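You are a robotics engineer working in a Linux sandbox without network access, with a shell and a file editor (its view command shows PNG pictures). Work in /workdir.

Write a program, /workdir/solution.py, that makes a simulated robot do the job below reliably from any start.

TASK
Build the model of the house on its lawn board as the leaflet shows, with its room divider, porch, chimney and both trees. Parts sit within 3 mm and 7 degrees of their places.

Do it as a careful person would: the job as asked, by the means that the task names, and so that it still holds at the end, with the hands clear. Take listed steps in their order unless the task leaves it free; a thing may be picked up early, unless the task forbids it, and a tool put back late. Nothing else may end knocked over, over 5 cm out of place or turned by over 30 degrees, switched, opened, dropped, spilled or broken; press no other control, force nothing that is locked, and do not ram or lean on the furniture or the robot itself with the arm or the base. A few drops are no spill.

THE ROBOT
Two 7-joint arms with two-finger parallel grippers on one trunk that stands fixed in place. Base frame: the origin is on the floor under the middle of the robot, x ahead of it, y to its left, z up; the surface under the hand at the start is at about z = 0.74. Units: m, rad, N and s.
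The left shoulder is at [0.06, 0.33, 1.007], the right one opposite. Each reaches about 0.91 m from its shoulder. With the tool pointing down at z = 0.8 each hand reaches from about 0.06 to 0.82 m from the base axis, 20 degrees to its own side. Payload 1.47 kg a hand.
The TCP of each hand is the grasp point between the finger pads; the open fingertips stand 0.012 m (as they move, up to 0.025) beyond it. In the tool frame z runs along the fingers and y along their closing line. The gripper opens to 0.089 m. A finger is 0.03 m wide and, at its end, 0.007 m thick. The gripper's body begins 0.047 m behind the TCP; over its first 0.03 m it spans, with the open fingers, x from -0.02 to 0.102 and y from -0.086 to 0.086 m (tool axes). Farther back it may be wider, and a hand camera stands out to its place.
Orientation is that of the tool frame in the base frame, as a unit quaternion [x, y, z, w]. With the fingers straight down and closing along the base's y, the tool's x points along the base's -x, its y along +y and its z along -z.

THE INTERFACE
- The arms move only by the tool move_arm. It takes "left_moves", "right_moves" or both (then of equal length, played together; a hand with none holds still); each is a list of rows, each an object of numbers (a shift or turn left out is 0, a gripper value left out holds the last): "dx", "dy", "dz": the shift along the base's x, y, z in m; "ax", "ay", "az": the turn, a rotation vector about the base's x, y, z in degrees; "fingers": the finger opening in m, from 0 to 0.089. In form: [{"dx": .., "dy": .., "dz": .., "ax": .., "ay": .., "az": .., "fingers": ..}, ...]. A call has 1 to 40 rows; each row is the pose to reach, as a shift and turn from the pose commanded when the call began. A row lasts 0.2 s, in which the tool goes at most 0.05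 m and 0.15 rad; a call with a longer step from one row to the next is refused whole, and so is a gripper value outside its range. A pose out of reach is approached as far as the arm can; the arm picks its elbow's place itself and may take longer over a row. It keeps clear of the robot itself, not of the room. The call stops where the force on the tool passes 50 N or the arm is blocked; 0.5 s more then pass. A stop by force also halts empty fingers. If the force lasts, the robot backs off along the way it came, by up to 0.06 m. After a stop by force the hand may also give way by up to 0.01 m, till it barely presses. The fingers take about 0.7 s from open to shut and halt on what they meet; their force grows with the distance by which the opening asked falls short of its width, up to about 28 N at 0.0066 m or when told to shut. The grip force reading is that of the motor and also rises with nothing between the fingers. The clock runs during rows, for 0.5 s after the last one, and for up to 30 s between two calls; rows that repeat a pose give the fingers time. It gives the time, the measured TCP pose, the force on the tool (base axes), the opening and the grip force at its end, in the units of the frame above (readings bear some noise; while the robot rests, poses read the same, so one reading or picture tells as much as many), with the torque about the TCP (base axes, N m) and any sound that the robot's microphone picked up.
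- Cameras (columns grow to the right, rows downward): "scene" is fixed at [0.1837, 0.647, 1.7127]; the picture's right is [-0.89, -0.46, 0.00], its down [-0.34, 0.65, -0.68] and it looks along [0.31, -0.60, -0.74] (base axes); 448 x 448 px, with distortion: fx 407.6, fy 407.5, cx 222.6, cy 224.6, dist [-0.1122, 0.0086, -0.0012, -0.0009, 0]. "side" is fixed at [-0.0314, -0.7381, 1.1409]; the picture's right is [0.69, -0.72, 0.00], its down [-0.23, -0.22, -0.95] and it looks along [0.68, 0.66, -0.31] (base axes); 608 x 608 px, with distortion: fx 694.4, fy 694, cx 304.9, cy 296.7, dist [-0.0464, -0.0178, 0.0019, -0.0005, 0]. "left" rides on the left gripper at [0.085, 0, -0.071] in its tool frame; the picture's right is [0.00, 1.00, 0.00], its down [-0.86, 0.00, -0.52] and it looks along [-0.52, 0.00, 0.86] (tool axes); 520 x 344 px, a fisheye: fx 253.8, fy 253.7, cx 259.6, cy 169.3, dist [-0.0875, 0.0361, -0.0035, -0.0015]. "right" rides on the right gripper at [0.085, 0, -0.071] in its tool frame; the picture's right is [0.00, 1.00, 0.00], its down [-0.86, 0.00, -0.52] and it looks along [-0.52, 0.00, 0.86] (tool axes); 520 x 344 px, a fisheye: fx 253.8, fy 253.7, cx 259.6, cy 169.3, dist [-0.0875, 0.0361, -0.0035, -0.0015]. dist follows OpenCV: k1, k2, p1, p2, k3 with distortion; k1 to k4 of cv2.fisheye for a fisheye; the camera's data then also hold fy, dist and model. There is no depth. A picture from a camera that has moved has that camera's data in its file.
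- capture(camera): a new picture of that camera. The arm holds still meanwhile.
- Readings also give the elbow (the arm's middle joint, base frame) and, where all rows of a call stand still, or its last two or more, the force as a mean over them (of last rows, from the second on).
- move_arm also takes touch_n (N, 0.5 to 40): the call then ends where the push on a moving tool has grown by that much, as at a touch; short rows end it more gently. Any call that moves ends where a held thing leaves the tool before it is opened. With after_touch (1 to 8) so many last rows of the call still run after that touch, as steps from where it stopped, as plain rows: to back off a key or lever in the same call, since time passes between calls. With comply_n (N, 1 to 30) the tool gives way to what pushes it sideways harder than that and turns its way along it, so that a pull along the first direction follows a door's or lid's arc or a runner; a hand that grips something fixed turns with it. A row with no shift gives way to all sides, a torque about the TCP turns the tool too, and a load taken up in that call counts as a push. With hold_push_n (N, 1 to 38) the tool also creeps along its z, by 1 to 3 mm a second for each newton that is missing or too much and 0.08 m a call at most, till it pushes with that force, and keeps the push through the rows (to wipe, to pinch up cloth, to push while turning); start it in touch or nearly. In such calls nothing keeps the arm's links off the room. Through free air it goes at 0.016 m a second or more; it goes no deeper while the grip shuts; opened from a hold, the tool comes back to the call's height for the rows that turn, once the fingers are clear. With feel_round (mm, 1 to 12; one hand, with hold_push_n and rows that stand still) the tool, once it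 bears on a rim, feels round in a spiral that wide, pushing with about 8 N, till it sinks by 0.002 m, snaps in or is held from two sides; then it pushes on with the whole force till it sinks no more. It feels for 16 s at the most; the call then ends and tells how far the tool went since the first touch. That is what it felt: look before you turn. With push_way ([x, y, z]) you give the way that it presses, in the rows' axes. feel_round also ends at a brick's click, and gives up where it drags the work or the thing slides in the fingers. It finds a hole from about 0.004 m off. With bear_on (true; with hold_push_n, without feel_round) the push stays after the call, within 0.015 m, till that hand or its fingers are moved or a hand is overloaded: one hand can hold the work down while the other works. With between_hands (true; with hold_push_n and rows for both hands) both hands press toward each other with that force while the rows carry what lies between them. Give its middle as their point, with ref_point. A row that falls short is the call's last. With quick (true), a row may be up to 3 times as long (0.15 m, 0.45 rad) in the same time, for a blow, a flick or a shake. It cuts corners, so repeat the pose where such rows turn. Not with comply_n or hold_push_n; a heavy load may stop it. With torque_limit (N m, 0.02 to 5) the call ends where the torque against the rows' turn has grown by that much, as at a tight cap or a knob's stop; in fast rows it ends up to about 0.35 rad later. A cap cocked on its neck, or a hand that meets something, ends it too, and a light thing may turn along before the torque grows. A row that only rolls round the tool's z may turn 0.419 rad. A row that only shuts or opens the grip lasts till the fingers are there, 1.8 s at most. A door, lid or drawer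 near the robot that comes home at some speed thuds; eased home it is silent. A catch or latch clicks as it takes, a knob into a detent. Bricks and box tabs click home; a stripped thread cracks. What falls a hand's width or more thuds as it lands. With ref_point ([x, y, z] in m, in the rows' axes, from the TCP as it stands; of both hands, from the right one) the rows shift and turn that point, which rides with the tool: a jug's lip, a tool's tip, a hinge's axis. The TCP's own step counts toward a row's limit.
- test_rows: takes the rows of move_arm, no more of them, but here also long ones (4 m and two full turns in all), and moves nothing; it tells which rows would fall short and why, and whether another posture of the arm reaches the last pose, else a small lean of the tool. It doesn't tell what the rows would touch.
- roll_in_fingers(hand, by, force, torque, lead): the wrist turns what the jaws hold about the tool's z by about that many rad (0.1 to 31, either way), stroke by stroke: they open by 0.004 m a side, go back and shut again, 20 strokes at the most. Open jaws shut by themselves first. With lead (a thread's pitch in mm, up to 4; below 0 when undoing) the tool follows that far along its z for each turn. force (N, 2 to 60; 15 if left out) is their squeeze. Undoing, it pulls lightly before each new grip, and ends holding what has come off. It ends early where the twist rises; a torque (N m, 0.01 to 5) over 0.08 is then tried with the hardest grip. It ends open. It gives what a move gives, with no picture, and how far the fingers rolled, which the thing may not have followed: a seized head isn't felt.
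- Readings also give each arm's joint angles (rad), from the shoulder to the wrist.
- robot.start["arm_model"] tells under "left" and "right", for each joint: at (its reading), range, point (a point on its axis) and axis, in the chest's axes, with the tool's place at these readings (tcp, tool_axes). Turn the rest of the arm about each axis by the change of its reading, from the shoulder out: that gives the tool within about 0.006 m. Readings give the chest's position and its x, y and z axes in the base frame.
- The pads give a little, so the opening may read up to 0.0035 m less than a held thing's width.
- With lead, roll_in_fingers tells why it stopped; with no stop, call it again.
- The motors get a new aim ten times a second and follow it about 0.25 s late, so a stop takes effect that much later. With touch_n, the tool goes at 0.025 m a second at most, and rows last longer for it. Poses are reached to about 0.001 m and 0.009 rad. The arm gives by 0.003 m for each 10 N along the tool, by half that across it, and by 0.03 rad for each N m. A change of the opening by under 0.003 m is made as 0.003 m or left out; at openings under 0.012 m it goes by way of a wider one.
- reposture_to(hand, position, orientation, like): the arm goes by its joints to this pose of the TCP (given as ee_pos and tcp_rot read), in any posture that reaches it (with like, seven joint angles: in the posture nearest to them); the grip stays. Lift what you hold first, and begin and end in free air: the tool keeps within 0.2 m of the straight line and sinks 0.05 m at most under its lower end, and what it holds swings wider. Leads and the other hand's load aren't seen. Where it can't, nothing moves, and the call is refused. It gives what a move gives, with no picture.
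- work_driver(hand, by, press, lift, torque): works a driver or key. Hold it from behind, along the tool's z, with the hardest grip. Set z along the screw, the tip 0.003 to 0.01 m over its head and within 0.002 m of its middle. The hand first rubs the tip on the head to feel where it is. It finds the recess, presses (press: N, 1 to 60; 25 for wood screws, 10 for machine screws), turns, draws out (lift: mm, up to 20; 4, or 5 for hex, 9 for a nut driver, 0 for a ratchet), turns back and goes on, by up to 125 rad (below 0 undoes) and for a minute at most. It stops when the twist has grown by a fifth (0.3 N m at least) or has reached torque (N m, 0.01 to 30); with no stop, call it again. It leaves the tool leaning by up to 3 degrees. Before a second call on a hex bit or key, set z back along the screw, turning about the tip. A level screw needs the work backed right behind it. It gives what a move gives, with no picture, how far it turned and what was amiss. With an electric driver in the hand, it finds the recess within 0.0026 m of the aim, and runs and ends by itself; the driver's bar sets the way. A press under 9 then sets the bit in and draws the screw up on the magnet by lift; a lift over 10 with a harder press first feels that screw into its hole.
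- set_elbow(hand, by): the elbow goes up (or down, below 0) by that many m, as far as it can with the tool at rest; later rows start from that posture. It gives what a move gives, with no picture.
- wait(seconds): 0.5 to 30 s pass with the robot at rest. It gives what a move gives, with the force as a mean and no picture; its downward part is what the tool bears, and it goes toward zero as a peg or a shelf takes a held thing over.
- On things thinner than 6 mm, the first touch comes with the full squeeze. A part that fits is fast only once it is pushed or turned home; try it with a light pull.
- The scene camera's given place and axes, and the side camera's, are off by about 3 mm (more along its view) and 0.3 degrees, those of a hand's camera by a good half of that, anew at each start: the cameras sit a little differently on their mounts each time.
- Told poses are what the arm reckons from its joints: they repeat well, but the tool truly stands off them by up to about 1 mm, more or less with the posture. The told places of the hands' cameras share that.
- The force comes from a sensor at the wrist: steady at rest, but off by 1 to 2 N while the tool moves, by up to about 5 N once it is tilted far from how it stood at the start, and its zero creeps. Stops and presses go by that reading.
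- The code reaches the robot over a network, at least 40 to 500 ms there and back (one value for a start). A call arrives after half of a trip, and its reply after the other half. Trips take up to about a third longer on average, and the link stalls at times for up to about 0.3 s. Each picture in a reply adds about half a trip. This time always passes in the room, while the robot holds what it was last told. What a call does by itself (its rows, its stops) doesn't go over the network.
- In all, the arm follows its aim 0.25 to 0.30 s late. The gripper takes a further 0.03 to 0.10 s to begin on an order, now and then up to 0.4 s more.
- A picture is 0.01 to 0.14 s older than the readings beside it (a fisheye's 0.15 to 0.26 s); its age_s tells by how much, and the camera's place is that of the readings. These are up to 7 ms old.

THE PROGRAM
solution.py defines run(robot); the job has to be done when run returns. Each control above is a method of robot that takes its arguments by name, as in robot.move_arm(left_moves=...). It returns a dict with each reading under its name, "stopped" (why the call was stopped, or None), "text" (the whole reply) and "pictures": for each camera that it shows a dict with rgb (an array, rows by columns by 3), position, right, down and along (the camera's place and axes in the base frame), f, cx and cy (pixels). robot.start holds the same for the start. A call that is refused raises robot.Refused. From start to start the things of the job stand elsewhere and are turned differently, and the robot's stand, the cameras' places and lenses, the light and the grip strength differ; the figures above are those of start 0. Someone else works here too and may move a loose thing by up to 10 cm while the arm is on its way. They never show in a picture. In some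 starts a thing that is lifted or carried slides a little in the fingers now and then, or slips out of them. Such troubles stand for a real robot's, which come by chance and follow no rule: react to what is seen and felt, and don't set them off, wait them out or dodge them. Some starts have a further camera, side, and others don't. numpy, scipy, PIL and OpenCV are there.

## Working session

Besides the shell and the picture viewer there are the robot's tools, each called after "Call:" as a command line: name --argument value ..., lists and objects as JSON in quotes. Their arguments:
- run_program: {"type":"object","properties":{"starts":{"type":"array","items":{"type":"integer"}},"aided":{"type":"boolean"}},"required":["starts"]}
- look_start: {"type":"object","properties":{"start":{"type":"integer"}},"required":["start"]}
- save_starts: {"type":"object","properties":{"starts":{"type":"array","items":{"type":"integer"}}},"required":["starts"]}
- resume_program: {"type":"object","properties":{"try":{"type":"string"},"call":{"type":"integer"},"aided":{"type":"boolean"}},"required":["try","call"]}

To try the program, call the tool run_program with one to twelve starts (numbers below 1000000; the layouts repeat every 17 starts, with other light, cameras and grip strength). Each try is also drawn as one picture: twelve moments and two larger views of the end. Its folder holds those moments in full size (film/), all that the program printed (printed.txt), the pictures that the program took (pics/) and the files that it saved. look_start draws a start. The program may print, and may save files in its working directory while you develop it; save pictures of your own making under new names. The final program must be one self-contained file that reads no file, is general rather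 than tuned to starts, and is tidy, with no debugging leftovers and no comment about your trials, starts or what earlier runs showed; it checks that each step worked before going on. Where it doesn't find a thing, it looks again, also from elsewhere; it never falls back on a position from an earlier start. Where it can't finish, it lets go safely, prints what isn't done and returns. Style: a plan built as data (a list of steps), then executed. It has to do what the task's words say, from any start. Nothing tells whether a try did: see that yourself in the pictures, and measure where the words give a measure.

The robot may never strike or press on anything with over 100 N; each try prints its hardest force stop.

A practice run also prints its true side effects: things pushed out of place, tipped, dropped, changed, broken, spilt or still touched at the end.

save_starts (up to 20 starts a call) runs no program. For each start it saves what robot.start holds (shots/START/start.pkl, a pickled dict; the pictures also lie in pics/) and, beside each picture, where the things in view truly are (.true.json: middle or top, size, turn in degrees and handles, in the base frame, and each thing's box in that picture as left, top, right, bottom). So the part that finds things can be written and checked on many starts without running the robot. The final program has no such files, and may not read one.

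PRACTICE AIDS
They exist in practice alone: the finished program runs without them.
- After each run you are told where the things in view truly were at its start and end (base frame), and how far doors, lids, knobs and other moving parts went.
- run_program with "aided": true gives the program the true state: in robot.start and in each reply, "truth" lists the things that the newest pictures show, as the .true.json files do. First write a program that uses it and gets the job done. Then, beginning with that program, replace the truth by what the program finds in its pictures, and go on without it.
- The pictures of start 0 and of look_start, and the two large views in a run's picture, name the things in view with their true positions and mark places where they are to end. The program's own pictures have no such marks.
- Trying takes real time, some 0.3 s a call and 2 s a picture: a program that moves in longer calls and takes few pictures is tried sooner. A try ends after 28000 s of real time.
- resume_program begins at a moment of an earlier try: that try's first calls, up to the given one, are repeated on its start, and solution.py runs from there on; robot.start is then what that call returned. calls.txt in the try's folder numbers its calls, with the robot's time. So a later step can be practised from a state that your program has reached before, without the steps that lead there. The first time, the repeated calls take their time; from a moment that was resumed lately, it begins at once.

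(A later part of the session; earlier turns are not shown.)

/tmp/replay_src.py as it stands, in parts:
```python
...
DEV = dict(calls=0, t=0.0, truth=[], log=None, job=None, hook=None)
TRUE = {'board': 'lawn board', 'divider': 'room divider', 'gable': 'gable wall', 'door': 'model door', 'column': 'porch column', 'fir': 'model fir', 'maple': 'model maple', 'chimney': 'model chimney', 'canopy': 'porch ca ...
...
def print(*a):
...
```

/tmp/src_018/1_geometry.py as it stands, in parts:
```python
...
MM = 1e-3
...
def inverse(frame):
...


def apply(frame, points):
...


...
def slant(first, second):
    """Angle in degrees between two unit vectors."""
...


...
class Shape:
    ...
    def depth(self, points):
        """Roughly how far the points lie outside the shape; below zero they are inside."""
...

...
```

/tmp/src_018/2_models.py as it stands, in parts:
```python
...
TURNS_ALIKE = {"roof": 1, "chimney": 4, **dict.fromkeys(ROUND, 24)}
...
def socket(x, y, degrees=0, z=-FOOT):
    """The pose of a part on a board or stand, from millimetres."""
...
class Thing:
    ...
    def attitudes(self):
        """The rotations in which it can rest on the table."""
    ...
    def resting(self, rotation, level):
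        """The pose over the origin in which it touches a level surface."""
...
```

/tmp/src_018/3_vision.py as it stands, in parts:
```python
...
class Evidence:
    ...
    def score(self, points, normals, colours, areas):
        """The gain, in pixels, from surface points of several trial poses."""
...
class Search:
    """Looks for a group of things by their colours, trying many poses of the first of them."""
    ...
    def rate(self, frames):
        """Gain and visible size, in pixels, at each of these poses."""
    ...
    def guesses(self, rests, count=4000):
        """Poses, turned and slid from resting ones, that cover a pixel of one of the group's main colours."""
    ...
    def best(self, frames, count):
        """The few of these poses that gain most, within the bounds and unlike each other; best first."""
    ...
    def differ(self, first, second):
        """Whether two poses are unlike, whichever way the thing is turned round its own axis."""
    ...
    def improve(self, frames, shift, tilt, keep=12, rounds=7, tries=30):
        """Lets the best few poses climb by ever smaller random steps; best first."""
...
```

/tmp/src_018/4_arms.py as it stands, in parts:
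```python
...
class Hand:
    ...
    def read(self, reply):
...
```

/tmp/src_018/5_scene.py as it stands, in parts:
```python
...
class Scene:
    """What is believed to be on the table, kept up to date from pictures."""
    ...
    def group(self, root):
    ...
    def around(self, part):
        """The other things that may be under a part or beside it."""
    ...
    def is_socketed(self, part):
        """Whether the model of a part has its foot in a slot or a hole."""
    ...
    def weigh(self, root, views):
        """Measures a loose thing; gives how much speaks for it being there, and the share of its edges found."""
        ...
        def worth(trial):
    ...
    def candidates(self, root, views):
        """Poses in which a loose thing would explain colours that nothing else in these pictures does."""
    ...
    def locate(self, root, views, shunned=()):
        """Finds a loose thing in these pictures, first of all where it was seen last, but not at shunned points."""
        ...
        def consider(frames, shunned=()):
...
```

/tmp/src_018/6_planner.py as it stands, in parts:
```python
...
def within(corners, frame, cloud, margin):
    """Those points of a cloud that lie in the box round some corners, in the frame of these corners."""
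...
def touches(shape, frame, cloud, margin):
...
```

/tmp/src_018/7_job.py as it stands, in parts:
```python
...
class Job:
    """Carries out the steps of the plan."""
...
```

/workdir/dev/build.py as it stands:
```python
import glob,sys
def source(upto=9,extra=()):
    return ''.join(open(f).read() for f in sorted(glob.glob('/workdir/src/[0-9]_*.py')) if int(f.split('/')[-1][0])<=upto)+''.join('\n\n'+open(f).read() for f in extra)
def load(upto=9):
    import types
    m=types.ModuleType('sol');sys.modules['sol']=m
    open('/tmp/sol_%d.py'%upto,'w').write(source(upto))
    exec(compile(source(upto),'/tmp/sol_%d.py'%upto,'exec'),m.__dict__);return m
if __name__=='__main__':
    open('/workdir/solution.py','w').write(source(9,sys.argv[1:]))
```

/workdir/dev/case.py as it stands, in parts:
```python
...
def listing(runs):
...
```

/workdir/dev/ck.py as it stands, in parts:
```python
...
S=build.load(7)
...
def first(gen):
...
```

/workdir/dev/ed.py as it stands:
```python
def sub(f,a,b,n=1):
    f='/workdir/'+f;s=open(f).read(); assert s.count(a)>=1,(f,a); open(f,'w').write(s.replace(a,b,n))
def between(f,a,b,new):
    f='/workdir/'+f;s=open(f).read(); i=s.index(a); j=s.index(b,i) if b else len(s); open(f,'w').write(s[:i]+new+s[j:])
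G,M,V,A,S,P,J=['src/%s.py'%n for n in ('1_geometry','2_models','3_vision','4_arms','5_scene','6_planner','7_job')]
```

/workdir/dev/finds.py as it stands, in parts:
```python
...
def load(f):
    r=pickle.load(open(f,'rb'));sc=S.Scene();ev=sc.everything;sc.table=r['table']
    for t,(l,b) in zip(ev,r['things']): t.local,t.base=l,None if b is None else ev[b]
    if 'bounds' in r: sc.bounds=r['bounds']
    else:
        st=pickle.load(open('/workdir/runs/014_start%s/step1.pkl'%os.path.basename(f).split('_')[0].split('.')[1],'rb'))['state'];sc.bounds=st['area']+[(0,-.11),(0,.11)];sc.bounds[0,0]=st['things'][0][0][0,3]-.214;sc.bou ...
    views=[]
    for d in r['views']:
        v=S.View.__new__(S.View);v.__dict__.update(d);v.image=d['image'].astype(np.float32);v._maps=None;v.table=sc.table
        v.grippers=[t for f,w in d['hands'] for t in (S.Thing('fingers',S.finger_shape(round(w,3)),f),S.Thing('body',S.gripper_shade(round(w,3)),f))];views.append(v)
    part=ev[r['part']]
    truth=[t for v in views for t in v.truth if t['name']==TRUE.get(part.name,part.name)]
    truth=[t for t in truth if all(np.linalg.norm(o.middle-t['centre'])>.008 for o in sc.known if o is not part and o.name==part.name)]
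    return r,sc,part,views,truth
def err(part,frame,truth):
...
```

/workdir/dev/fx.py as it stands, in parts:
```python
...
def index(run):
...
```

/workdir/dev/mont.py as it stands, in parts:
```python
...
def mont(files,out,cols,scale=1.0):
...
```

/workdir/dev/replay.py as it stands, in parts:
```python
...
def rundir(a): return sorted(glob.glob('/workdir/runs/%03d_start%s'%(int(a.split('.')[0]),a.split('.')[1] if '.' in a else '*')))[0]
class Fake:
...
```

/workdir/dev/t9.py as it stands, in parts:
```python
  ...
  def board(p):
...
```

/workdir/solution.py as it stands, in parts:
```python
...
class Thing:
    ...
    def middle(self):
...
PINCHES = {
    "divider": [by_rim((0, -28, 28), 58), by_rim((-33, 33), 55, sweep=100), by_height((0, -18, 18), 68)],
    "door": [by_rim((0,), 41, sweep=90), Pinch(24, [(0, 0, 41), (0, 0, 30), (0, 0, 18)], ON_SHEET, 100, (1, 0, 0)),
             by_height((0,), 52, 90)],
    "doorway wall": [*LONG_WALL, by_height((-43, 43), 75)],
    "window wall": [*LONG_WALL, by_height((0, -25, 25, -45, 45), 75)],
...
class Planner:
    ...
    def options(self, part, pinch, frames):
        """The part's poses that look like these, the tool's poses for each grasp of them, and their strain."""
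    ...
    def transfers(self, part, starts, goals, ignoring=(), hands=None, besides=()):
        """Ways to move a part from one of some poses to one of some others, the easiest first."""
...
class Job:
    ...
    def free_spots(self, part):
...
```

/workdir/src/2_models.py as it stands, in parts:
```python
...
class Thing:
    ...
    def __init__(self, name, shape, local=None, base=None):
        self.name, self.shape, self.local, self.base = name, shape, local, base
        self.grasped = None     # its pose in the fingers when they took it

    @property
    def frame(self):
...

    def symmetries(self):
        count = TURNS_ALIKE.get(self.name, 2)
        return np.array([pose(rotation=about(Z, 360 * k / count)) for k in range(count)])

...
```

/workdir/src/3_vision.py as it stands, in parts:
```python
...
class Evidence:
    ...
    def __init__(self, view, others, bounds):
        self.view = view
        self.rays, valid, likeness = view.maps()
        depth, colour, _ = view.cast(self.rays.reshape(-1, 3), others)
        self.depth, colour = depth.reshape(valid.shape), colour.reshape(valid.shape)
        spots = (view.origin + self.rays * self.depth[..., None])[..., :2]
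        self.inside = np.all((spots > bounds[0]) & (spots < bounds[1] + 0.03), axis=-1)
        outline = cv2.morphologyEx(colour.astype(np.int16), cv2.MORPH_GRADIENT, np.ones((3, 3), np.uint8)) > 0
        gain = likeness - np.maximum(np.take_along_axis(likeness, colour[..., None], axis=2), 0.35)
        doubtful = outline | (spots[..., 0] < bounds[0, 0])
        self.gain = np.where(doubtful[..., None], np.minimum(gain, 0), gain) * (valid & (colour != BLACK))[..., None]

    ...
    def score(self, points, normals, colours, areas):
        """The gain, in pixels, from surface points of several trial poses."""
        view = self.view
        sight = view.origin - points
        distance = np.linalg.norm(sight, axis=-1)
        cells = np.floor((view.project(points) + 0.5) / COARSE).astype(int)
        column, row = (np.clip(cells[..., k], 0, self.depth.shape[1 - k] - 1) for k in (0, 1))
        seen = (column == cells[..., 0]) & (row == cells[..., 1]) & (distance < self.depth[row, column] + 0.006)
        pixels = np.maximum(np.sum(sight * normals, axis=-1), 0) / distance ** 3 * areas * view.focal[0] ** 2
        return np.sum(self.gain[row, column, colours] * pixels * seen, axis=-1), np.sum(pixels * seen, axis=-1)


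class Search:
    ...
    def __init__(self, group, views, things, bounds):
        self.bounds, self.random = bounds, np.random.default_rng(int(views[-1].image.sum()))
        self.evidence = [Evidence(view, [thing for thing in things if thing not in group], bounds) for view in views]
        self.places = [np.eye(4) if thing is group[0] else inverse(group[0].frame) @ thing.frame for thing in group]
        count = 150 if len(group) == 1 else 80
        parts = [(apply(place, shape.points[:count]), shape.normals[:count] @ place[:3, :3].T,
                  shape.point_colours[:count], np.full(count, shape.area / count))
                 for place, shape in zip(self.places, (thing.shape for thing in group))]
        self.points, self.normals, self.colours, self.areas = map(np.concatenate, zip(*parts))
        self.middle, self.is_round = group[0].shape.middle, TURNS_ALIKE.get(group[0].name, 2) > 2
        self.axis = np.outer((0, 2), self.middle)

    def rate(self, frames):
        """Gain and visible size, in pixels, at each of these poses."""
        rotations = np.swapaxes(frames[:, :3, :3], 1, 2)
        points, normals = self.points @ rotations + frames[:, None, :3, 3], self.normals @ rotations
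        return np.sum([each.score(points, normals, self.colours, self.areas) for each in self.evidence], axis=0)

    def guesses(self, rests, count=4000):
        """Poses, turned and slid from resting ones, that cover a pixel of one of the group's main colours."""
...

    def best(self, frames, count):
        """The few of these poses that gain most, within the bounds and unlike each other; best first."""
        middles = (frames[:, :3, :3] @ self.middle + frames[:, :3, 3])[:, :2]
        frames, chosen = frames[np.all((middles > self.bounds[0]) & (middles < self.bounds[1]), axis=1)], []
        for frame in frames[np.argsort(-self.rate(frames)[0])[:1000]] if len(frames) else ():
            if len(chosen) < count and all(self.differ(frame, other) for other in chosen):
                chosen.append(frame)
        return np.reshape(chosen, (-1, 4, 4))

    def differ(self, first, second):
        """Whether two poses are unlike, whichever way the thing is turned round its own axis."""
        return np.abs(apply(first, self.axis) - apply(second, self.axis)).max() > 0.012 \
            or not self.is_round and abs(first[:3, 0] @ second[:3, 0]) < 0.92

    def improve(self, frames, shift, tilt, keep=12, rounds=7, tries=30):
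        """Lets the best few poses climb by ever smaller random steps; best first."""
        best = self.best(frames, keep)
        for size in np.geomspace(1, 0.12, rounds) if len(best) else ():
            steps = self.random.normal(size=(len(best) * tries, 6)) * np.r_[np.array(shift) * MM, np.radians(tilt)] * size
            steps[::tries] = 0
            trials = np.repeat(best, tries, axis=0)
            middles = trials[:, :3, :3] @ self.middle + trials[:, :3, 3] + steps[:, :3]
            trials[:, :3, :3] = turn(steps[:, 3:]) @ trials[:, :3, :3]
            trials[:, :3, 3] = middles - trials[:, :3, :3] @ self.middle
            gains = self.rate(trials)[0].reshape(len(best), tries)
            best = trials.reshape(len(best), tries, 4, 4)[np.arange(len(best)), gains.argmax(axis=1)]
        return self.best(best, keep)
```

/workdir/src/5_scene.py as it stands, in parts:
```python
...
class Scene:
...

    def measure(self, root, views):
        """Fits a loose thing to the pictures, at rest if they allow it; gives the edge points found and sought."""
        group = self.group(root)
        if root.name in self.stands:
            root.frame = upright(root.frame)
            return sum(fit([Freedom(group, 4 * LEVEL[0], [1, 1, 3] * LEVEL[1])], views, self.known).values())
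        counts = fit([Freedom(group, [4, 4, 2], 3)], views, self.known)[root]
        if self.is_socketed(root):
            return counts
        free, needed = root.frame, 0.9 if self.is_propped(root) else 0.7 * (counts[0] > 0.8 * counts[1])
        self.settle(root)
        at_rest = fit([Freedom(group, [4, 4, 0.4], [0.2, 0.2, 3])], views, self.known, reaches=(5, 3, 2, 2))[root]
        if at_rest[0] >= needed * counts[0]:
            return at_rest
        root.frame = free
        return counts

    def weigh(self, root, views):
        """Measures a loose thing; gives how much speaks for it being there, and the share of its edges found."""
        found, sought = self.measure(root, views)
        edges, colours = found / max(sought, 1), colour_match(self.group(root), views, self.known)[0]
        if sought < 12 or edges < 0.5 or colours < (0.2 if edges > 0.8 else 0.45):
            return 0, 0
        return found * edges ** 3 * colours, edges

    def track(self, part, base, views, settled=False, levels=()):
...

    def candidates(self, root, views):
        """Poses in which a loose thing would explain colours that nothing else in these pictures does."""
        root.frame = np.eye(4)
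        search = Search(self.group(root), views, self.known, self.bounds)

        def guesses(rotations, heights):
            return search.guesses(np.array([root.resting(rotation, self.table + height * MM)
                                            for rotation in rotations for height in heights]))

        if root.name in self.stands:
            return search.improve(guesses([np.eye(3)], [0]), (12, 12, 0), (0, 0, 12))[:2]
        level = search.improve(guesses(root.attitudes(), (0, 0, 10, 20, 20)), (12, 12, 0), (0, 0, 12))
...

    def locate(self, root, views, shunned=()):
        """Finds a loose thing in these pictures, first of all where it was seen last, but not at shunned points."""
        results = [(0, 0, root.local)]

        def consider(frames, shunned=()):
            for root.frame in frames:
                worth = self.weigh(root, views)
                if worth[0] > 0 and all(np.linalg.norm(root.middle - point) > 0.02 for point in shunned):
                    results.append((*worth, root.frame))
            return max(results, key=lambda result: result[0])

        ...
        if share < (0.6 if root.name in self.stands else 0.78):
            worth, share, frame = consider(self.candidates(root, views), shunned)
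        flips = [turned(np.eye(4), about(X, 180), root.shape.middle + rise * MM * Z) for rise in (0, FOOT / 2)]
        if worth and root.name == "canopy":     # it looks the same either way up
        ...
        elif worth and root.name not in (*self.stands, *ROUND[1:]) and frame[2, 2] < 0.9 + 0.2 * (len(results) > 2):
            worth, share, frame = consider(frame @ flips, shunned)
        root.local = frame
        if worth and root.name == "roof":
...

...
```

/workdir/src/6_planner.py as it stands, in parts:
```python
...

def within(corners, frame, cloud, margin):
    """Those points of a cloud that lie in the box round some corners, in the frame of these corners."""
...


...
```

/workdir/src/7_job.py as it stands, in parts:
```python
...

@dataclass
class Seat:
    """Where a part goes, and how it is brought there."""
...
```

```bash
cd /workdir/dev; cat > /tmp/e1.py <<'EOF'
from ed import *
# --- Thing: lose / odds
sub(M,'''        self.grasped = None     # its pose in the fingers when they took it
''','''        self.grasped = None     # its pose in the fingers when they took it
        self.last, self.misses = None, []       # where it went astray, and where it was sought in vain since
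''')
sub(M,'''    def symmetries(self):
''','''    def lose(self):
        """Forgets where it is, except that it won't be far."""
        self.last, self.misses = self.middle, []
        self.base = self.local = None

    def doubt(self):
        """Forgets where it is, as it may never have been there."""
        self.misses.append(self.middle)
        self.base = self.local = None

    def odds(self, points):
        """How likely it is to have its middle at these points, from 0 to 1."""
        far = 0 if self.last is None else np.linalg.norm((points - self.last)[..., :2], axis=-1) / 0.2
        missed = sum(np.linalg.norm(points - miss, axis=-1) < 0.03 for miss in self.misses)
        return 0.4 ** missed / (1 + far ** 2)

    def symmetries(self):
''')
# --- geometry helpers move
s=open('/workdir/'+P).read();i=s.index('def within(');j=s.index('@dataclass\nclass Transfer')
helpers=s[i:j];open('/workdir/'+P,'w').write(s[:i]+s[j:])
open('/workdir/'+G,'a').write('\n\n'+helpers.rstrip('\n')+'\n')
# --- search
sub(V,'''        self.middle, self.is_round = group[0].shape.middle, TURNS_ALIKE.get(group[0].name, 2) > 2
''','''        self.middle, self.is_round = group[0].shape.middle, TURNS_ALIKE.get(group[0].name, 2) > 2
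        self.odds = group[0].odds
''')
between(V,'''    def rate(self, frames):''','''    def guesses(''','''    def rate(self, frames):
        """The gain, in pixels, at each of these poses."""
        rotations = np.swapaxes(frames[:, :3, :3], 1, 2)
        points, normals = self.points @ rotations + frames[:, None, :3, 3], self.normals @ rotations
        return np.sum([each.score(points, normals, self.colours, self.areas) for each in self.evidence], axis=0)

''')
sub(V,'''        return np.sum(self.gain[row, column, colours] * pixels * seen, axis=-1), np.sum(pixels * seen, axis=-1)
''','''        return np.sum(self.gain[row, column, colours] * pixels * seen, axis=-1)
''')
between(V,'''    def best(self, frames, count):''','''    def differ(''','''    def best(self, frames, count):
        """The few of these poses that gain most, within the bounds, unlike each other and spread out; best first."""
        middles = frames[:, :3, :3] @ self.middle + frames[:, :3, 3]
        inside = np.all((middles[:, :2] > self.bounds[0]) & (middles[:, :2] < self.bounds[1]), axis=1)
        frames, middles, chosen = frames[inside], middles[inside], []
        gains = self.rate(frames) if len(frames) else np.zeros(0)
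        for k in np.argsort(-np.minimum(gains, gains * self.odds(middles)))[:2000]:
            rivals = [other for other in chosen if np.linalg.norm(middles[other] - middles[k]) < 0.06]
            if len(chosen) < count and len(rivals) < count / 3 and all(self.differ(*frames[[k, other]]) for other in rivals):
                chosen.append(k)
        return frames[chosen]

''')
sub(V,'gains = self.rate(trials)[0].reshape','gains = self.rate(trials).reshape')
sub(V,'''        gain = likeness - np.maximum(np.take_along_axis(likeness, colour[..., None], axis=2), 0.35)
''','''        expected = np.take_along_axis(likeness, colour[..., None], axis=2)
        gain = likeness - np.maximum(expected, 0.35)
''')
# --- scene
sub(S,'0.7 * (counts[0] > 0.8 * counts[1])','0.7 * (counts[0] > 0.65 * counts[1])')
sub(S,'''        return found * edges ** 3 * colours, edges
''','''        return found * edges ** 3 * colours * root.odds(root.middle) * (0.3 if self.is_sunk(root) else 1), edges
''')
sub(S,'''    def measure(self, root, views):
''','''    def is_sunk(self, part):
        """Whether the model of a part reaches into another thing, where that has no socket."""
        points = apply(part.frame, part.shape.cloud)
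        return part in self.parts and not self.is_socketed(part) \\
            and any(touches(thing.shape, thing.frame, points, -3.5 * MM) for thing in self.around(part))

    def measure(self, root, views):
''')
sub(S,'''    def locate(self, root, views, shunned=()):
        """Finds a loose thing in these pictures, first of all where it was seen last, but not at shunned points."""''','''    def locate(self, root, views):
        """Finds a loose thing in these pictures, first of all where it was seen last."""''')
sub(S,'def consider(frames, shunned=()):','def consider(frames):')
sub(S,'''                if worth[0] > 0 and all(np.linalg.norm(root.middle - point) > 0.02 for point in shunned):
''','''                if worth[0] > 0:
''')
sub(S,'consider(self.candidates(root, views), shunned)','consider(self.candidates(root, views))')
sub(S,'consider(frame @ flips, shunned)','consider(frame @ flips)')
EOF
python3 /tmp/e1.py; export OMP_NUM_THREADS=1 OPENBLAS_NUM_THREADS=1
cat > fy.py <<'EOF'
# fy.py k/n run... : bench of recorded locates (first finds of strays and all survey finds) with truth
import sys,time,numpy as np,pickle,os,glob,cv2,fx,finds
from finds import S,err
if sys.argv[1]=='make':
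    for run in sys.argv[2:]:
        pics,recs=fx.index(run);seen=set()
        for r in recs:
            name=fx.NAMES[r['part']];call=r['views'][-1]['call']
            if name in ('board','rack','holder') or call<25 or r['things'][r['part']][0] is not None or (call,r['part']) in seen: continue
            seen.add((call,r['part']))
            r=dict(r,views=[dict(v,image=cv2.imread(pics[v['call']])[...,::-1]) for v in r['views']])
            pickle.dump(r,open('/workdir/data/finds/%s_%d_%s.pkl'%(run,call,name.split()[0]),'wb'))
EOF
python3 fy.py make 18.0 18.2 18.3 18.5 18.7 18.8 18.12; ls ../data/finds | grep -c '^18'; df -h /workdir | tail -1
(timeout 560 python3 finds.py 0/2 '18*' > /tmp/f0.txt 2>&1 &) ; timeout 560 python3 finds.py 1/2 '18*' > /tmp/f1.txt 2>&1; sleep 5; cat /tmp/f0.txt /tmp/f1.txt
```

```text
77
/dev/vda        252G  5.0G   77G   7% /
ok   18.0_289_gable 8 old [16. 15.] new [2. 0.] tilt 105
BAD  18.3_328_column 8 old [280.   0.] new [280.   0.] tilt 90
BAD  18.5_1015_maple 16 old None new None tilt 115
BAD  18.5_1055_maple 16 old None new None tilt 115
BAD  18.5_1095_maple 16 old None new None tilt 115
BAD  18.5_1135_maple 16 old None new None tilt 115
BAD  18.5_1175_maple 16 old None new None tilt 115
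BAD  18.5_1266_maple 8 old None new None tilt 115
BAD  18.5_1306_maple 8 old None new None tilt 115
BAD  18.5_1346_maple 8 old None new None tilt 115
BAD  18.5_1386_maple 8 old None new None tilt 115
BAD  18.5_1426_maple 8 old None new None tilt 115
BAD  18.5_1466_maple 8 old None new None tilt 115
BAD  18.5_497_maple 8 old None new None tilt 115
BAD  18.5_537_maple 8 old None new None tilt 115
BAD  18.5_577_maple 8 old None new None tilt 115
BAD  18.5_617_maple 8 old None new None tilt 115
BAD  18.5_657_maple 8 old None new None tilt 115
BAD  18.5_717_maple 16 old None new None tilt 115
BAD  18.5_757_maple 16 old None new None tilt 115
BAD  18.5_835_maple 8 old None new None tilt 115
BAD  18.5_875_maple 8 old None new None tilt 115
BAD  18.5_915_maple 8 old None new None tilt 115
BAD  18.5_955_maple 8 old None new None tilt 115
BAD  18.5_995_maple 8 old None new None tilt 115
39 median [1.6, 0.4, 1.6, 0.4] time 3.5 max 8.7
BAD  18.2_265_canopy 8 old [2. 6.] new [2. 6.] tilt 21
BAD  18.5_1035_maple 8 old None new None tilt 115
BAD  18.5_1075_maple 8 old None new None tilt 115
BAD  18.5_1115_maple 8 old None new None tilt 115
BAD  18.5_1155_maple 8 old None new None tilt 115
BAD  18.5_1286_maple 16 old None new None tilt 115
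BAD  18.5_1326_maple 16 old None new None tilt 115
BAD  18.5_1366_maple 16 old None new None tilt 115
BAD  18.5_1406_maple 16 old None new None tilt 115
BAD  18.5_1446_maple 16 old None new None tilt 115
BAD  18.5_517_maple 16 old None new None tilt 115
BAD  18.5_557_maple 16 old None new None tilt 115
BAD  18.5_597_maple 16 old None new None tilt 115
BAD  18.5_637_maple 16 old None new None tilt 115
BAD  18.5_677_maple 16 old None new None tilt 115
BAD  18.5_697_maple 8 old None new None tilt 115
BAD  18.5_737_maple 8 old None new None tilt 115
BAD  18.5_855_maple 16 old None new None tilt 115
BAD  18.5_895_maple 16 old None new None tilt 115
BAD  18.5_935_maple 16 old None new None tilt 115
BAD  18.5_975_maple 16 old None new None tilt 115
38 median [1.5, 0.7, 1.5, 0.7] time 4.0 max 8.7Traceback (most recent call last):
  File "/tmp/e1.py", line 1, in <module>
    from ed import *
ModuleNotFoundError: No module named 'ed'
```

```bash
cd /workdir/dev; python3 - < /tmp/e1.py; export OMP_NUM_THREADS=1 OPENBLAS_NUM_THREADS=1; rm ../data/finds/18.5_{[5-9]??,1???,497}_maple.pkl; ls ../data/finds | wc -l
(timeout 570 python3 finds.py 0/2 '*' > /tmp/f0.txt 2>&1 &) ; timeout 570 python3 finds.py 1/2 '*' > /tmp/f1.txt 2>&1; sleep 5; cat /tmp/f0.txt /tmp/f1.txt | cut -c1-120
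```

```text
270
BAD  14.0_0354_column_locate 1 old None new [7. 0.] tilt 90
ok   14.10_0319_fir_locate 1 old None new [5. 0.] tilt 101
ok   14.10_0690_canopy_locate 1 old [2. 5.] new [2. 0.] tilt 0
ok   14.10_0695_canopy_locate 1 old [5. 1.] new [1. 0.] tilt 0
BAD  14.10_0769_roof_search 4 old [15. 50.] new [ 58. 180.] tilt 180
ok   14.10_0923_column_search 4 old [240.  79.] new [2. 0.] tilt 19
BAD  14.10_0928_column_locate 1 old None new None tilt 19
BAD  14.10_0940_column_locate 1 old None new [46. 19.] tilt 19
BAD  14.10_0959_column_search 8 old None new [387.  90.] tilt 19
BAD  14.10_0971_canopy_locate 1 old None new [13.  1.] tilt 50
BAD  14.10_0980_column_search 4 old None new [249.  15.] tilt 19
ok   14.12_0121_door_locate 1 old [6. 2.] new [2. 0.] tilt 90
ok   14.12_0128_door_locate 1 old [9. 0.] new [1. 0.] tilt 90
ok   14.12_0139_door_locate 1 old [8. 3.] new [1. 0.] tilt 90
ok   14.12_0141_door_locate 1 old [8. 4.] new [4. 0.] tilt 90
BAD  14.12_0517_chimney_locate 1 old [12.  0.] new [24.  0.] tilt 0
BAD  14.13_0158_window_search 4 old None new [ 8. 87.] tilt 47
ok   14.13_0178_window_search 4 old [28. 23.] new [1. 1.] tilt 47
BAD  14.13_0183_window_locate 1 old [62. 44.] new [60. 47.] tilt 47
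BAD  14.13_0187_window_locate 1 old [91. 44.] new [94. 47.] tilt 47
BAD  14.13_0194_window_locate 1 old [231.  47.] new None tilt 47
BAD  14.13_0298_gable_search 4 old [0. 1.] new [5. 7.] tilt 89
BAD  14.2_0132_door_locate 1 old [13.  0.] new [31.  0.] tilt 90
BAD  14.3_0146_canopy_locate 1 old [4. 1.] new [5. 0.] tilt 0
ok   14.5_0059_divider_search 4 old [  7. 179.] new [1. 0.] tilt 180
ok   14.5_0070_divider_search 4 old [  7. 180.] new [1. 0.] tilt 180
ok   14.5_0081_divider_search 4 old [  7. 179.] new [1. 0.] tilt 180
ok   14.5_0092_divider_search 4 old [  6. 179.] new [1. 0.] tilt 180
ok   14.5_0103_divider_search 4 old [  7. 179.] new [1. 0.] tilt 180
ok   14.5_0190_canopy_locate 1 old [1. 7.] new [3. 0.] tilt 0
ok   14.7_0092_divider_locate 1 old [25. 46.] new [1. 0.] tilt 90
ok   14.7_0170_divider_locate 1 old [11.  2.] new [1. 0.] tilt 90
BAD  14.7_0368_gable_locate 1 old [ 3. 86.] new [23. 83.] tilt 90
BAD  14.9_0252_divider_locate 1 old None new None tilt 90
ok   14.9_0317_canopy_locate 1 old [3. 5.] new [2. 0.] tilt 0
ok   18.0_289_gable 8 old [16. 15.] new [2. 0.] tilt 105
BAD  18.3_328_column 8 old [280.   0.] new [282.   0.] tilt 90
BAD  18.7_584_gable 8 old [2. 1.] new [10. 13.] tilt 41
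ok   14.0_0352_column_search 4 old [391.   1.] new [2. 0.] tilt 90
ok   14.0_0363_column_search 4 old [444.   4.] new [2. 0.] tilt 90
ok   14.10_0026_fir_locate 1 old [6. 0.] new [5. 0.] tilt 101
ok   14.10_0135_door_locate 1 old [2. 6.] new [2. 0.] tilt 90
BAD  14.10_0639_column_search 4 old [488.  91.] new [  4. 180.] tilt 0
BAD  14.10_0692_canopy_locate 1 old [32.  0.] new [32.  1.] tilt 1
BAD  14.10_0743_canopy_search 4 old [28. 40.] new [36. 41.] tilt 49
BAD  14.10_0925_column_locate 1 old [300.  92.] new [6. 0.] tilt 19
BAD  14.10_0938_column_search 4 old [237.  62.] new [258.  31.] tilt 19
BAD  14.10_0949_column_search 4 old None new [281. 119.] tilt 19
BAD  14.10_0969_column_search 4 old [237.  71.] new [253. 142.] tilt 19
ok   14.10_0971_column_locate 1 old None new [4. 0.] tilt 19
ok   14.10_0990_column_search 8 old None new [2. 0.] tilt 19
ok   14.12_0094_door_search 4 old [8. 2.] new [2. 0.] tilt 90
ok   14.12_0119_door_locate 1 old [7. 1.] new [1. 0.] tilt 90
ok   14.12_0126_door_locate 1 old [8. 2.] new [2. 0.] tilt 90
ok   14.12_0136_door_locate 1 old [9. 1.] new [1. 0.] tilt 90
ok   14.12_0418_canopy_locate 1 old [1. 6.] new [1. 0.] tilt 0
ok   14.12_0514_chimney_search 4 old [9. 2.] new [2. 0.] tilt 0
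ok   14.12_0519_chimney_locate 1 old [11.  1.] new [1. 0.] tilt 0
ok   14.13_0168_window_search 8 old None new [1. 1.] tilt 47
BAD  14.13_0180_window_locate 1 old [40. 42.] new [79. 41.] tilt 47
BAD  14.13_0185_window_locate 1 old [50. 45.] new [21. 32.] tilt 47
BAD  14.13_0190_window_locate 1 old [44. 46.] new [45. 47.] tilt 47
BAD  14.13_0215_window_locate 1 old [88. 20.] new [26.  2.] tilt 47
BAD  14.13_0217_window_locate 1 old None new None tilt 47
ok   14.14_0131_canopy_locate 1 old [0. 6.] new [1. 0.] tilt 0
BAD  14.2_0134_door_locate 1 old None new None tilt 90
BAD  14.5_0023_maple_locate 1 old [4. 1.] new [7. 0.] tilt 0
BAD  14.5_0061_divider_locate 1 old None new None tilt 180
BAD  14.5_0072_divider_locate 1 old None new None tilt 180
BAD  14.5_0083_divider_locate 1 old None new None tilt 180
BAD  14.5_0094_divider_locate 1 old None new None tilt 180
ok   14.5_0105_divider_locate 1 old None new [3. 0.] tilt 180
ok   14.7_0137_fir_locate 1 old [2. 5.] new [2. 2.] tilt 85
ok   14.7_0366_gable_search 4 old [ 2. 86.] new [2. 0.] tilt 90
ok   14.7_0370_gable_locate 1 old [ 5. 86.] new [2. 0.] tilt 90
ok   14.8_0106_door_search 4 old [ 6. 15.] new [2. 4.] tilt 75
ok   14.9_0086_divider_locate 1 old [24. 47.] new [3. 0.] tilt 90
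ok   14.9_0115_divider_locate 1 old [25. 47.] new [2. 0.] tilt 90
ok   14.9_0194_divider_locate 1 old [37.  1.] new [5. 0.] tilt 90
BAD  14.9_0254_divider_locate 1 old [15.  1.] new [56.  2.] tilt 90
ok   14.9_0470_gable_search 4 old [3. 7.] new [3. 0.] tilt 90
ok   18.2_265_canopy 8 old [2. 6.] new [2. 0.] tilt 21
135 median [2.2, 0.7, 1.9, 0.1] time 1.8 max 9.3
```

```bash
cd /workdir/dev; export OMP_NUM_THREADS=1 OPENBLAS_NUM_THREADS=1; sleep 20; cat /tmp/f0.txt /tmp/f1.txt | grep BAD | awk '{print $2}' | sort > /tmp/bad_new.txt
sed -i "s#glob.glob('/workdir/src/\[0-9\]_\*.py')#glob.glob(os.environ.get('SRC','/workdir/src')+'/[0-9]_*.py')#; s/^import glob,sys/import glob,sys,os/; s#'/tmp/sol_%d.py'%upto,'w'#'/tmp/sol_%d.py'%upto,'w'#" build.py
(SRC=/tmp/src_018 timeout 540 python3 finds.py 0/2 '*' > /tmp/g0.txt 2>&1 &) ; SRC=/tmp/src_018 timeout 540 python3 finds.py 1/2 '*' > /tmp/g1.txt 2>&1; sleep 15; cat /tmp/g0.txt /tmp/g1.txt | grep BAD | awk '{print $2}' | sort > /tmp/bad_old.txt; tail -qn1 /tmp/f?.txt /tmp/g?.txt; diff /tmp/bad_old.txt /tmp/bad_new.txt | grep '[<>]'
```

```text
135 median [2.1, 0.6, 1.9, 0.1] time 1.8 max 9.2
135 median [2.2, 0.7, 1.9, 0.1] time 1.8 max 9.3
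135 median [2.1, 0.6, 1.8, 0.1] time 1.7 max 8.7
135 median [2.2, 0.7, 2.0, 0.1] time 1.6 max 8.7
> 14.10_0959_column_search
< 14.10_0971_column_locate
> 14.13_0158_window_search
> 14.13_0215_window_locate
> 14.2_0132_door_locate
< 14.9_0194_divider_locate
< 18.2_265_canopy
> 18.7_584_gable
```

```bash
cd /workdir/dev; export OMP_NUM_THREADS=1 OPENBLAS_NUM_THREADS=1; python3 - <<'EOF'
from ed import *
between(S,'''    def candidates(self, root, views):''','''        flips = [''','''    def candidates(self, root, search):
        """Poses in which a loose thing would explain colours that nothing else in the pictures does."""
        def guesses(rotations, heights):
            return search.guesses(np.array([root.resting(rotation, self.table + height * MM)
                                            for rotation in rotations for height in heights]))

        if root.name in self.stands:
            return search.improve(guesses([np.eye(3)], [0]), (12, 12, 0), (0, 0, 12))[:2]
        level = search.improve(guesses(root.attitudes(), (0, 0, 10, 20, 20)), (12, 12, 0), (0, 0, 12))
        askew = guesses([*root.attitudes() * 20, *Rotation.random(100, search.random).as_matrix()], (0, 10, 20, 40, 60, 80))
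        return [*level[:6], *search.improve(level, (6, 6, 6), (10, 10, 10))[:2],
                *search.improve(askew, (10, 10, 10), (20, 20, 20), rounds=12)[:3]]

    def locate(self, root, views):
        """Finds a loose thing in these pictures, first of all where it was seen last."""
        results, search = [(0, 0, root.local)], None

        def consider(frames):
            for root.frame in frames:
                worth = self.weigh(root, views)
                if worth[0] > 0:
                    results.append((*worth, root.frame))
            return max(results, key=lambda result: result[0])

        worth, share, frame = consider([] if root.local is None else [root.local])
        for enough in (0.6, 0.5) if root.name in self.stands else (0.78, 0.85, 0.8):
            if share >= enough:
                break
            root.frame = np.eye(4)
            search = search or Search(self.group(root), views, self.known, self.bounds)
            worth, share, frame = consider(self.candidates(root, search))
''')
sub(V,'len(rivals) < count / 3','len(rivals) < count / 2')
EOF
(timeout 570 python3 finds.py 0/2 '*search*' '18*' > /tmp/f0.txt 2>&1 &) ; timeout 570 python3 finds.py 1/2 '*search*' '18*' > /tmp/f1.txt 2>&1; sleep 20;  cat /tmp/f0.txt /tmp/f1.txt | grep -v '^ok' | cut -c1-120; echo; grep 'search\|^18' /tmp/bad_old.txt | tr '\n' ' '
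```

```text
BAD  14.10_0639_column_search 4 old [488.  91.] new [266.  90.] tilt 0
BAD  14.10_0743_canopy_search 4 old [28. 40.] new [36. 41.] tilt 49
BAD  14.10_0980_column_search 4 old None new [293. 167.] tilt 19
BAD  14.13_0158_window_search 4 old None new [ 8. 87.] tilt 47
BAD  18.3_328_column 8 old [280.   0.] new [284.   0.] tilt 90
45 median [2.1, 0.7, 1.9, 0.3] time 5.2 max 10.3
BAD  14.10_0769_roof_search 4 old [15. 50.] new [23. 48.] tilt 180
BAD  14.10_0949_column_search 4 old None new [  5. 180.] tilt 19
BAD  14.10_0969_column_search 4 old [237.  71.] new [294. 165.] tilt 19
BAD  18.3_609_canopy 8 old [2. 1.] new [1. 7.] tilt 15
45 median [2.2, 0.7, 1.8, 0.1] time 5.7 max 13.9

14.10_0639_column_search 14.10_0743_canopy_search 14.10_0769_roof_search 14.10_0938_column_search 14.10_0949_column_search 14.10_0969_column_search 14.10_0980_column_search 14.13_0298_gable_search 18.2_265_canopy 18.3_328_column 
```

```bash
cd /workdir/dev; python3 - <<'EOF'
import cv2
from mont import mont
mont([cv2.imread('/tmp/bad_%s.png'%n) for n in ('14.13_0158_window_search','18.3_328_column','14.10_0743_canopy_search','14.10_0769_roof_search','18.3_609_canopy')],'/workdir/view/a.png',5)
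EOF
```

```text
(no output)
```

View /workdir/view/a.png

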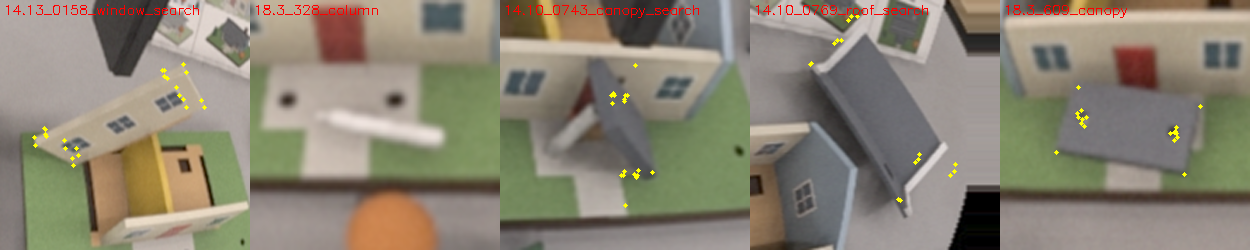

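```bash
cd /workdir/dev; export OMP_NUM_THREADS=1 OPENBLAS_NUM_THREADS=1; cat > x.py <<'EOF'
import finds,numpy as np
from finds import S,err
for n in ('18.3_328_column','14.10_0639_column_search','14.10_0980_column_search','14.10_0969_column_search','14.13_0158_window_search'):
    r,sc,part,views,truth=finds.load('/workdir/data/finds/%s.pkl'%n);W=[];m=sc.weigh
    part.last=np.array(truth[0]['centre'])+[.03,.04,.05]
    def weigh(root,views):
        x=m(root,views);e=err(root,root.frame,truth);W.append('%d/%.2f(%.0f,%.0f)'%(*x,*e));return x
    sc.weigh=weigh;ok=sc.locate(part,views);print(n,' '.join(w for w in W if not w.startswith('0/0.00') or int(w.split('(')[1].split(',')[0])<30),'=>',ok and np.round(err(part,part.local,truth)))
EOF
python3 x.py &
for s in 9 0 2 3; do timeout 200 python3 replay.py 18.$s upto=19 >/dev/null 2>&1; echo "== $s"; grep ' locate' /tmp/replay.txt | tail -7 | sed 's/ \+/ /g' | awk '{printf "%s:%s ", $4,$7; for(i=8;i<=NF;i++) if($i ~ /^true/) printf "%s%s%s%s ", $i,$(i+1),$(i+2),$(i+3); print $NF}' | tr '\n' '|'; echo; done; wait
```

```text
== 9

== 0

== 2

== 3

18.3_328_column 56/0.94(2,0) 30/0.75(282,0) 11/0.61(295,0) 19/0.68(288,0) 19/0.74(9,0) 56/0.94(2,0) 30/0.75(282,0) 37/0.79(281,0) 27/0.82(3,0) 27/0.82(3,0) => [2. 0.]
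14.10_0639_column_search 6/0.68(18,0) 21/0.93(3,0) 3/0.78(275,90) 1/0.59(294,90) 3/0.80(278,90) 1/0.66(295,90) 11/0.81(34,6) 2/0.72(290,90) 3/0.62(273,82) 6/0.95(276,39) 3/0.79(276,117) 21/0.95(5,180) 23/0.97(4,180) => [  4. 180.]
14.10_0980_column_search 1/0.62(255,19) 0/0.60(284,71) 1/0.67(208,50) 2/0.68(247,45) 3/0.70(249,13) 1/0.69(253,19) 0/0.57(265,19) 0/0.53(274,19) 2/0.89(320,103) 1/0.82(295,16) 1/0.67(252,5) 1/0.61(186,31) 1/0.64(176,37) 0/0.56(255,19) 0/0.57(318,104) 3/0.91(294,16) 2/0.70(257,0) 5/0.89(293,165) 7/0.95(292,166) => [292. 166.]
14.10_0969_column_search 0/0.65(294,70) 0/0.50(276,19) 0/0.79(320,90) 0/0.70(366,0) 3/0.92(293,12) 0/0.54(285,22) 6/0.79(223,156) 1/0.63(206,98) 3/0.69(206,34) 1/0.56(249,19) 0/0.51(276,19) 0/0.55(292,86) 0/0.60(323,105) 5/1.00(294,19) 1/0.68(285,105) 1/0.63(201,44) 0/0.52(230,69) 3/0.74(251,9) 0/0.58(258,19) 0/0.55(306,71) 0/0.71(320,89) 0/0.67(294,19) 2/0.68(256,5) 3/0.71(240,144) 4/0.70(228,13) => [223. 156.]
14.13_0158_window_search 0/0.00(3,43) 0/0.00(25,43) 95/0.90(1,1) 92/0.88(1,0) 42/0.73(3,3) 27/0.51(37,22) 136/0.74(8,86) 136/0.74(8,87) => [ 8. 86.]
```

```bash
cd /workdir/dev; export OMP_NUM_THREADS=1 OPENBLAS_NUM_THREADS=1; python3 - <<'EOF'
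from ed import *
between(S,'''    def is_sunk(self, part):''','''    def measure(''','''    def is_sunk(self, part):
        """Whether much of the model of a part lies within other things, where these have no socket."""
        points = apply(part.frame, part.shape.points[:300])
        sunk = sum(np.mean(thing.shape.depth(apply(inverse(thing.frame), points)) < -2 * MM) for thing in self.around(part))
        return part in self.parts and sunk > 0.1 and not self.is_socketed(part)

''')
EOF
timeout 200 python3 replay.py 18.9 upto=19 2>&1 | tail -5; tail -5 /tmp/replay.txt | cut -c1-200
```

```text
  12    32   repo r [ 420. -380. 1020.] err [ 0.   0.4  0.2  0.1 -0.   0.2] like [-0.1 -0.4  0.   2.3 -0.   1.3 -2.8] got [-0.1 -0.4 -0.   2.3 -0.   1.3 -2.7]
  13    33   move r by [ 0.  -0.4 -0.2] err [ 0.3 -0.8  0.  -0.3  0.2 -0.4] F [-0.2, -0.2, 0.5] w89.0 
  15    35   move r by [199.4  20.6  -0.2] err [-1.   0.5 -1.4  0.   0.2  0.4] F [0.1, -0.3, 0.5] w89.0 
  17    39   move r by [  0.6 259.6   0.4] err [ 0.4 -2.  -0.3  0.2 -0.1  0.1] F [0.0, -0.2, 0.2] w89.0 
  19    42   move r by [-200.3    1.9    0.3] err [ 0.1  1.8  0.2  0.2 -0.1  0.1] F [-0.4, 0.0, 0.2] w89.0 
```

```bash
cd /workdir/dev; export OMP_NUM_THREADS=1 OPENBLAS_NUM_THREADS=1; cat > sv.py <<'EOF'
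# sv.py run.start ... : replays the survey; prints errors against the truth
import sys,replay,numpy as np,time
for a in sys.argv[1:]:
    run=replay.rundir(a);S=replay.load(run);r=replay.Fake(run,21);r.S=S;r.logfile='/tmp/replay_%s.txt'%a;S.DEV['casedir']='/tmp/';S.DEV['sightfile']='/tmp/sights.pkl'
    S.LAST=0;seen=[];old=S.Job.look
    def look(j,*x,**k):
        v=old(j,*x,**k);seen.extend(v.truth);return v
    S.Job.look=look;S._print=lambda *a:None;t=time.time()
    try: S.run(r)
    except replay.End: print(a,'needed more pictures')
    j=S.DEV['job'];out=[]
    for th in j.scene.loose:
        c=[t_ for t_ in seen if t_['name']==S.TRUE.get(th.name,th.name)]
        if th.local is None: out.append(th.name+':NONE');continue
        if th.name in j.scene.stands or not c: continue
        e=np.linalg.norm(th.middle-c[0]['centre'])*1e3;d=abs(S.slant(th.frame[:3,2],S.Z)-c[0]['tilt'])
        if e>6 or d>4: out.append('%s:%.0fmm/%.0f'%(th.name,e,d))
    print(a,'%.0fs'%(time.time()-t),*out,flush=True)
EOF
(timeout 560 python3 sv.py 18.9 18.0 18.2 18.3 18.5 14.1 14.4 14.6 14.10 14.11 > /tmp/s0.txt 2>&1 &); timeout 560 python3 sv.py 18.7 18.8 18.12 14.13 14.14 14.15 14.16 14.9 14.7 > /tmp/s1.txt 2>&1; sleep 25; cat /tmp/s0.txt /tmp/s1.txt | cut -c1-150 | tail -40
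```

```text
18.9 39s
18.0 35s
18.2 40s
18.3 37s
18.5 29s
Traceback (most recent call last):
  File "/workdir/dev/sv.py", line 4, in <module>
    run=replay.rundir(a);S=replay.load(run);r=replay.Fake(run,21);r.S=S;r.logfile='/tmp/replay_%s.txt'%a;S.DEV['casedir']='/tmp/';S.DEV['sightfile']='
  File "/workdir/dev/replay.py", line 11, in rundir
    def rundir(a): return sorted(glob.glob('/workdir/runs/%03d_start%s'%(int(a.split('.')[0]),a.split('.')[1] if '.' in a else '*')))[0]
                          ~~~~~~~~~~~~~~~~~~~~~~~~~~~~~~~~~~~~~~~~~~~~~~~~~~~~~~~~~~~~~~~~~~~~~~~~~~~~~~~~~~~~~~~~~~~~~~~~~~~~~~~~~~~^^^
IndexError: list index out of range
18.7 34s
18.8 36s
18.12 33s
14.13 29s
14.14 33s
Traceback (most recent call last):
  File "/workdir/dev/sv.py", line 4, in <module>
    run=replay.rundir(a);S=replay.load(run);r=replay.Fake(run,21);r.S=S;r.logfile='/tmp/replay_%s.txt'%a;S.DEV['casedir']='/tmp/';S.DEV['sightfile']='
  File "/workdir/dev/replay.py", line 11, in rundir
    def rundir(a): return sorted(glob.glob('/workdir/runs/%03d_start%s'%(int(a.split('.')[0]),a.split('.')[1] if '.' in a else '*')))[0]
                          ~~~~~~~~~~~~~~~~~~~~~~~~~~~~~~~~~~~~~~~~~~~~~~~~~~~~~~~~~~~~~~~~~~~~~~~~~~~~~~~~~~~~~~~~~~~~~~~~~~~~~~~~~~~^^^
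IndexError: list index out of range
```

```bash
cd /workdir/dev; export OMP_NUM_THREADS=1 OPENBLAS_NUM_THREADS=1; L=""; for s in 1 4 6 10 11 15 16 26; do d=$(ls -d ../runs/*_start$s | while read x; do [ -f $x/rec.pkl ] && ! grep -q '^RESUME' $x/solution.py && echo $x; done | tail -1); n=$(basename $d); L="$L $((10#${n:0:3})).$s"; done; echo $L
(timeout 560 python3 sv.py $L > /tmp/s0.txt 2>&1 &) ; cat > x.py <<'EOF'
import numpy as np,time
from case import load,S,desc
job,part,goal,c=load('18.2:896');pl=job.planner;sc=job.scene
print('part',part.middle.round(3),part.frame[:3,2].round(2),'goal',goal[:3,3].round(3),'area',sc.area.round(2).tolist(),'board',job.board.middle.round(3))
spots=job.free_spots(part);print(len(spots),[(s[:2,3].round(2).tolist(),round(s[2,2],1)) for s in spots[:100:9]])
for pinch in S.PINCHES['column']:
    a=pl.options(part,pinch,spots[:36])[2];b=pl.options(part,pinch,[goal])[2]
    print(pinch.across,a.shape,np.isfinite(a.min(axis=2)).sum(axis=1),np.isfinite(b.min(axis=2)).sum(axis=1),np.isfinite(a.min(axis=2)+b.min(axis=2)).sum(axis=1))
t=time.time();print(len(list(zip(range(1),pl.transfers(part,spots[:12],[goal])))),time.time()-t)
t=time.time();print(len(list(zip(range(1),pl.transfers(part,spots[96:108],[goal])))),time.time()-t)
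EOF
timeout 300 python3 x.py; sleep 200; cat /tmp/s0.txt | cut -c1-150
```

```text
13.1 13.4 13.6 14.10 13.11 13.15 14.16 13.26
part [ 0.581 -0.001  0.766] [0.2  0.98 0.  ] goal [0.593 0.079 0.753] area [[0.48, -0.58], [0.84, 0.62]] board [0.647 0.051 0.751]
192 [([0.68, -0.16], np.float64(0.0)), ([0.72, -0.18], np.float64(0.0)), ([0.56, 0.44], np.float64(0.0)), ([0.56, 0.46], np.float64(0.0)), ([0.54, -0.48], np.float64(0.0)), ([0.66, -0.48], np.float64(0.0)), ([0.6, -0.5], np.float64(0.0)), ([0.76, -0.16], np.float64(0.0)), ([0.7, -0.5], np.float64(0.0)), ([0.82, 0.46], np.float64(0.0)), ([0.62, -0.52], np.float64(0.0)), ([0.68, -0.16], np.float64(1.0))]
10 (2, 336, 864) [16 16] [228 228] [0 0]
10 (2, 864, 864) [32 32] [380 380] [0 0]
64 (2, 10, 864) [10 10] [0 0] [0 0]
0 0.2529456615447998
1 0.17549920082092285
13.1 34s
13.4 30s
13.6 36s
14.10 28s
13.11 28s
13.15 36s
```

```bash
cd /workdir/dev; export OMP_NUM_THREADS=1 OPENBLAS_NUM_THREADS=1; tail -2 /tmp/s0.txt; grep -H "TAKE column" ../runs/01[3-8]_*/log.txt | grep -v "tilt [0-3]\?[0-9]/[0-3]\?[0-9] .* hold \[[^]]* [345][0-9]\.[0-9]*\]" | sed 's/..\/runs\///; s/log.txt://; s/ \+/ /g' | cut -c1-150 | head -30; python3 - <<'EOF'
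from case import *
for a in listing(['01[48]*']):
    c=pickle.load(open(replay.rundir(a.split(':')[0])+'/case%s.pkl'%a.split(':')[1],'rb'))
    if S.Scene().everything[c['part']].name=='column': print(a,end=' ')
EOF
```

```text
13.11 28s
13.15 36s
013_start2/ 376 593 TAKE column right tilt 10/10 stretch 0.58/0.85 hold [ 0. -8.2 61.5] to [583.6 78.9 753.1]
013_start2/ 411 645 TAKE column right tilt 10/10 stretch 0.60/0.79 hold [-5.8 -5.8 61.5] to [584. 23.4 752. ]
014_start0/ 352 585 TAKE column left tilt 41/50 stretch 0.42/0.64 hold [-10.5 0. 52.8] to [574.2 -27.7 752.2]
014_start10/ 923 1499 TAKE column left tilt 48/50 stretch 0.37/0.64 hold [-9.1 5.2 52.8] to [525.4 -22.6 751.9]
014_start10/ 925 1503 TAKE column right tilt 41/70 stretch 0.58/0.53 hold [-11.1 6.4 48.7] to [525.4 -22.6 751.9]
014_start10/ 938 1528 TAKE column left tilt 41/40 stretch 0.70/0.66 hold [-6.2 6.2 54.5] to [525.4 -22.6 751.9]
014_start10/ 969 1586 TAKE column left tilt 40/50 stretch 0.40/0.64 hold [-10.5 0. 52.8] to [525.4 -22.6 751.9]
14.0:352 14.10:923 14.10:925 14.10:938 14.10:969 18.2:896 18.2:906 18.2:917 18.2:928 18.2:934 18.2:945 18.2:956 18.2:972 18.3:328 18.3:1147 18.3:1149 18.3:1151 18.3:1153 
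```

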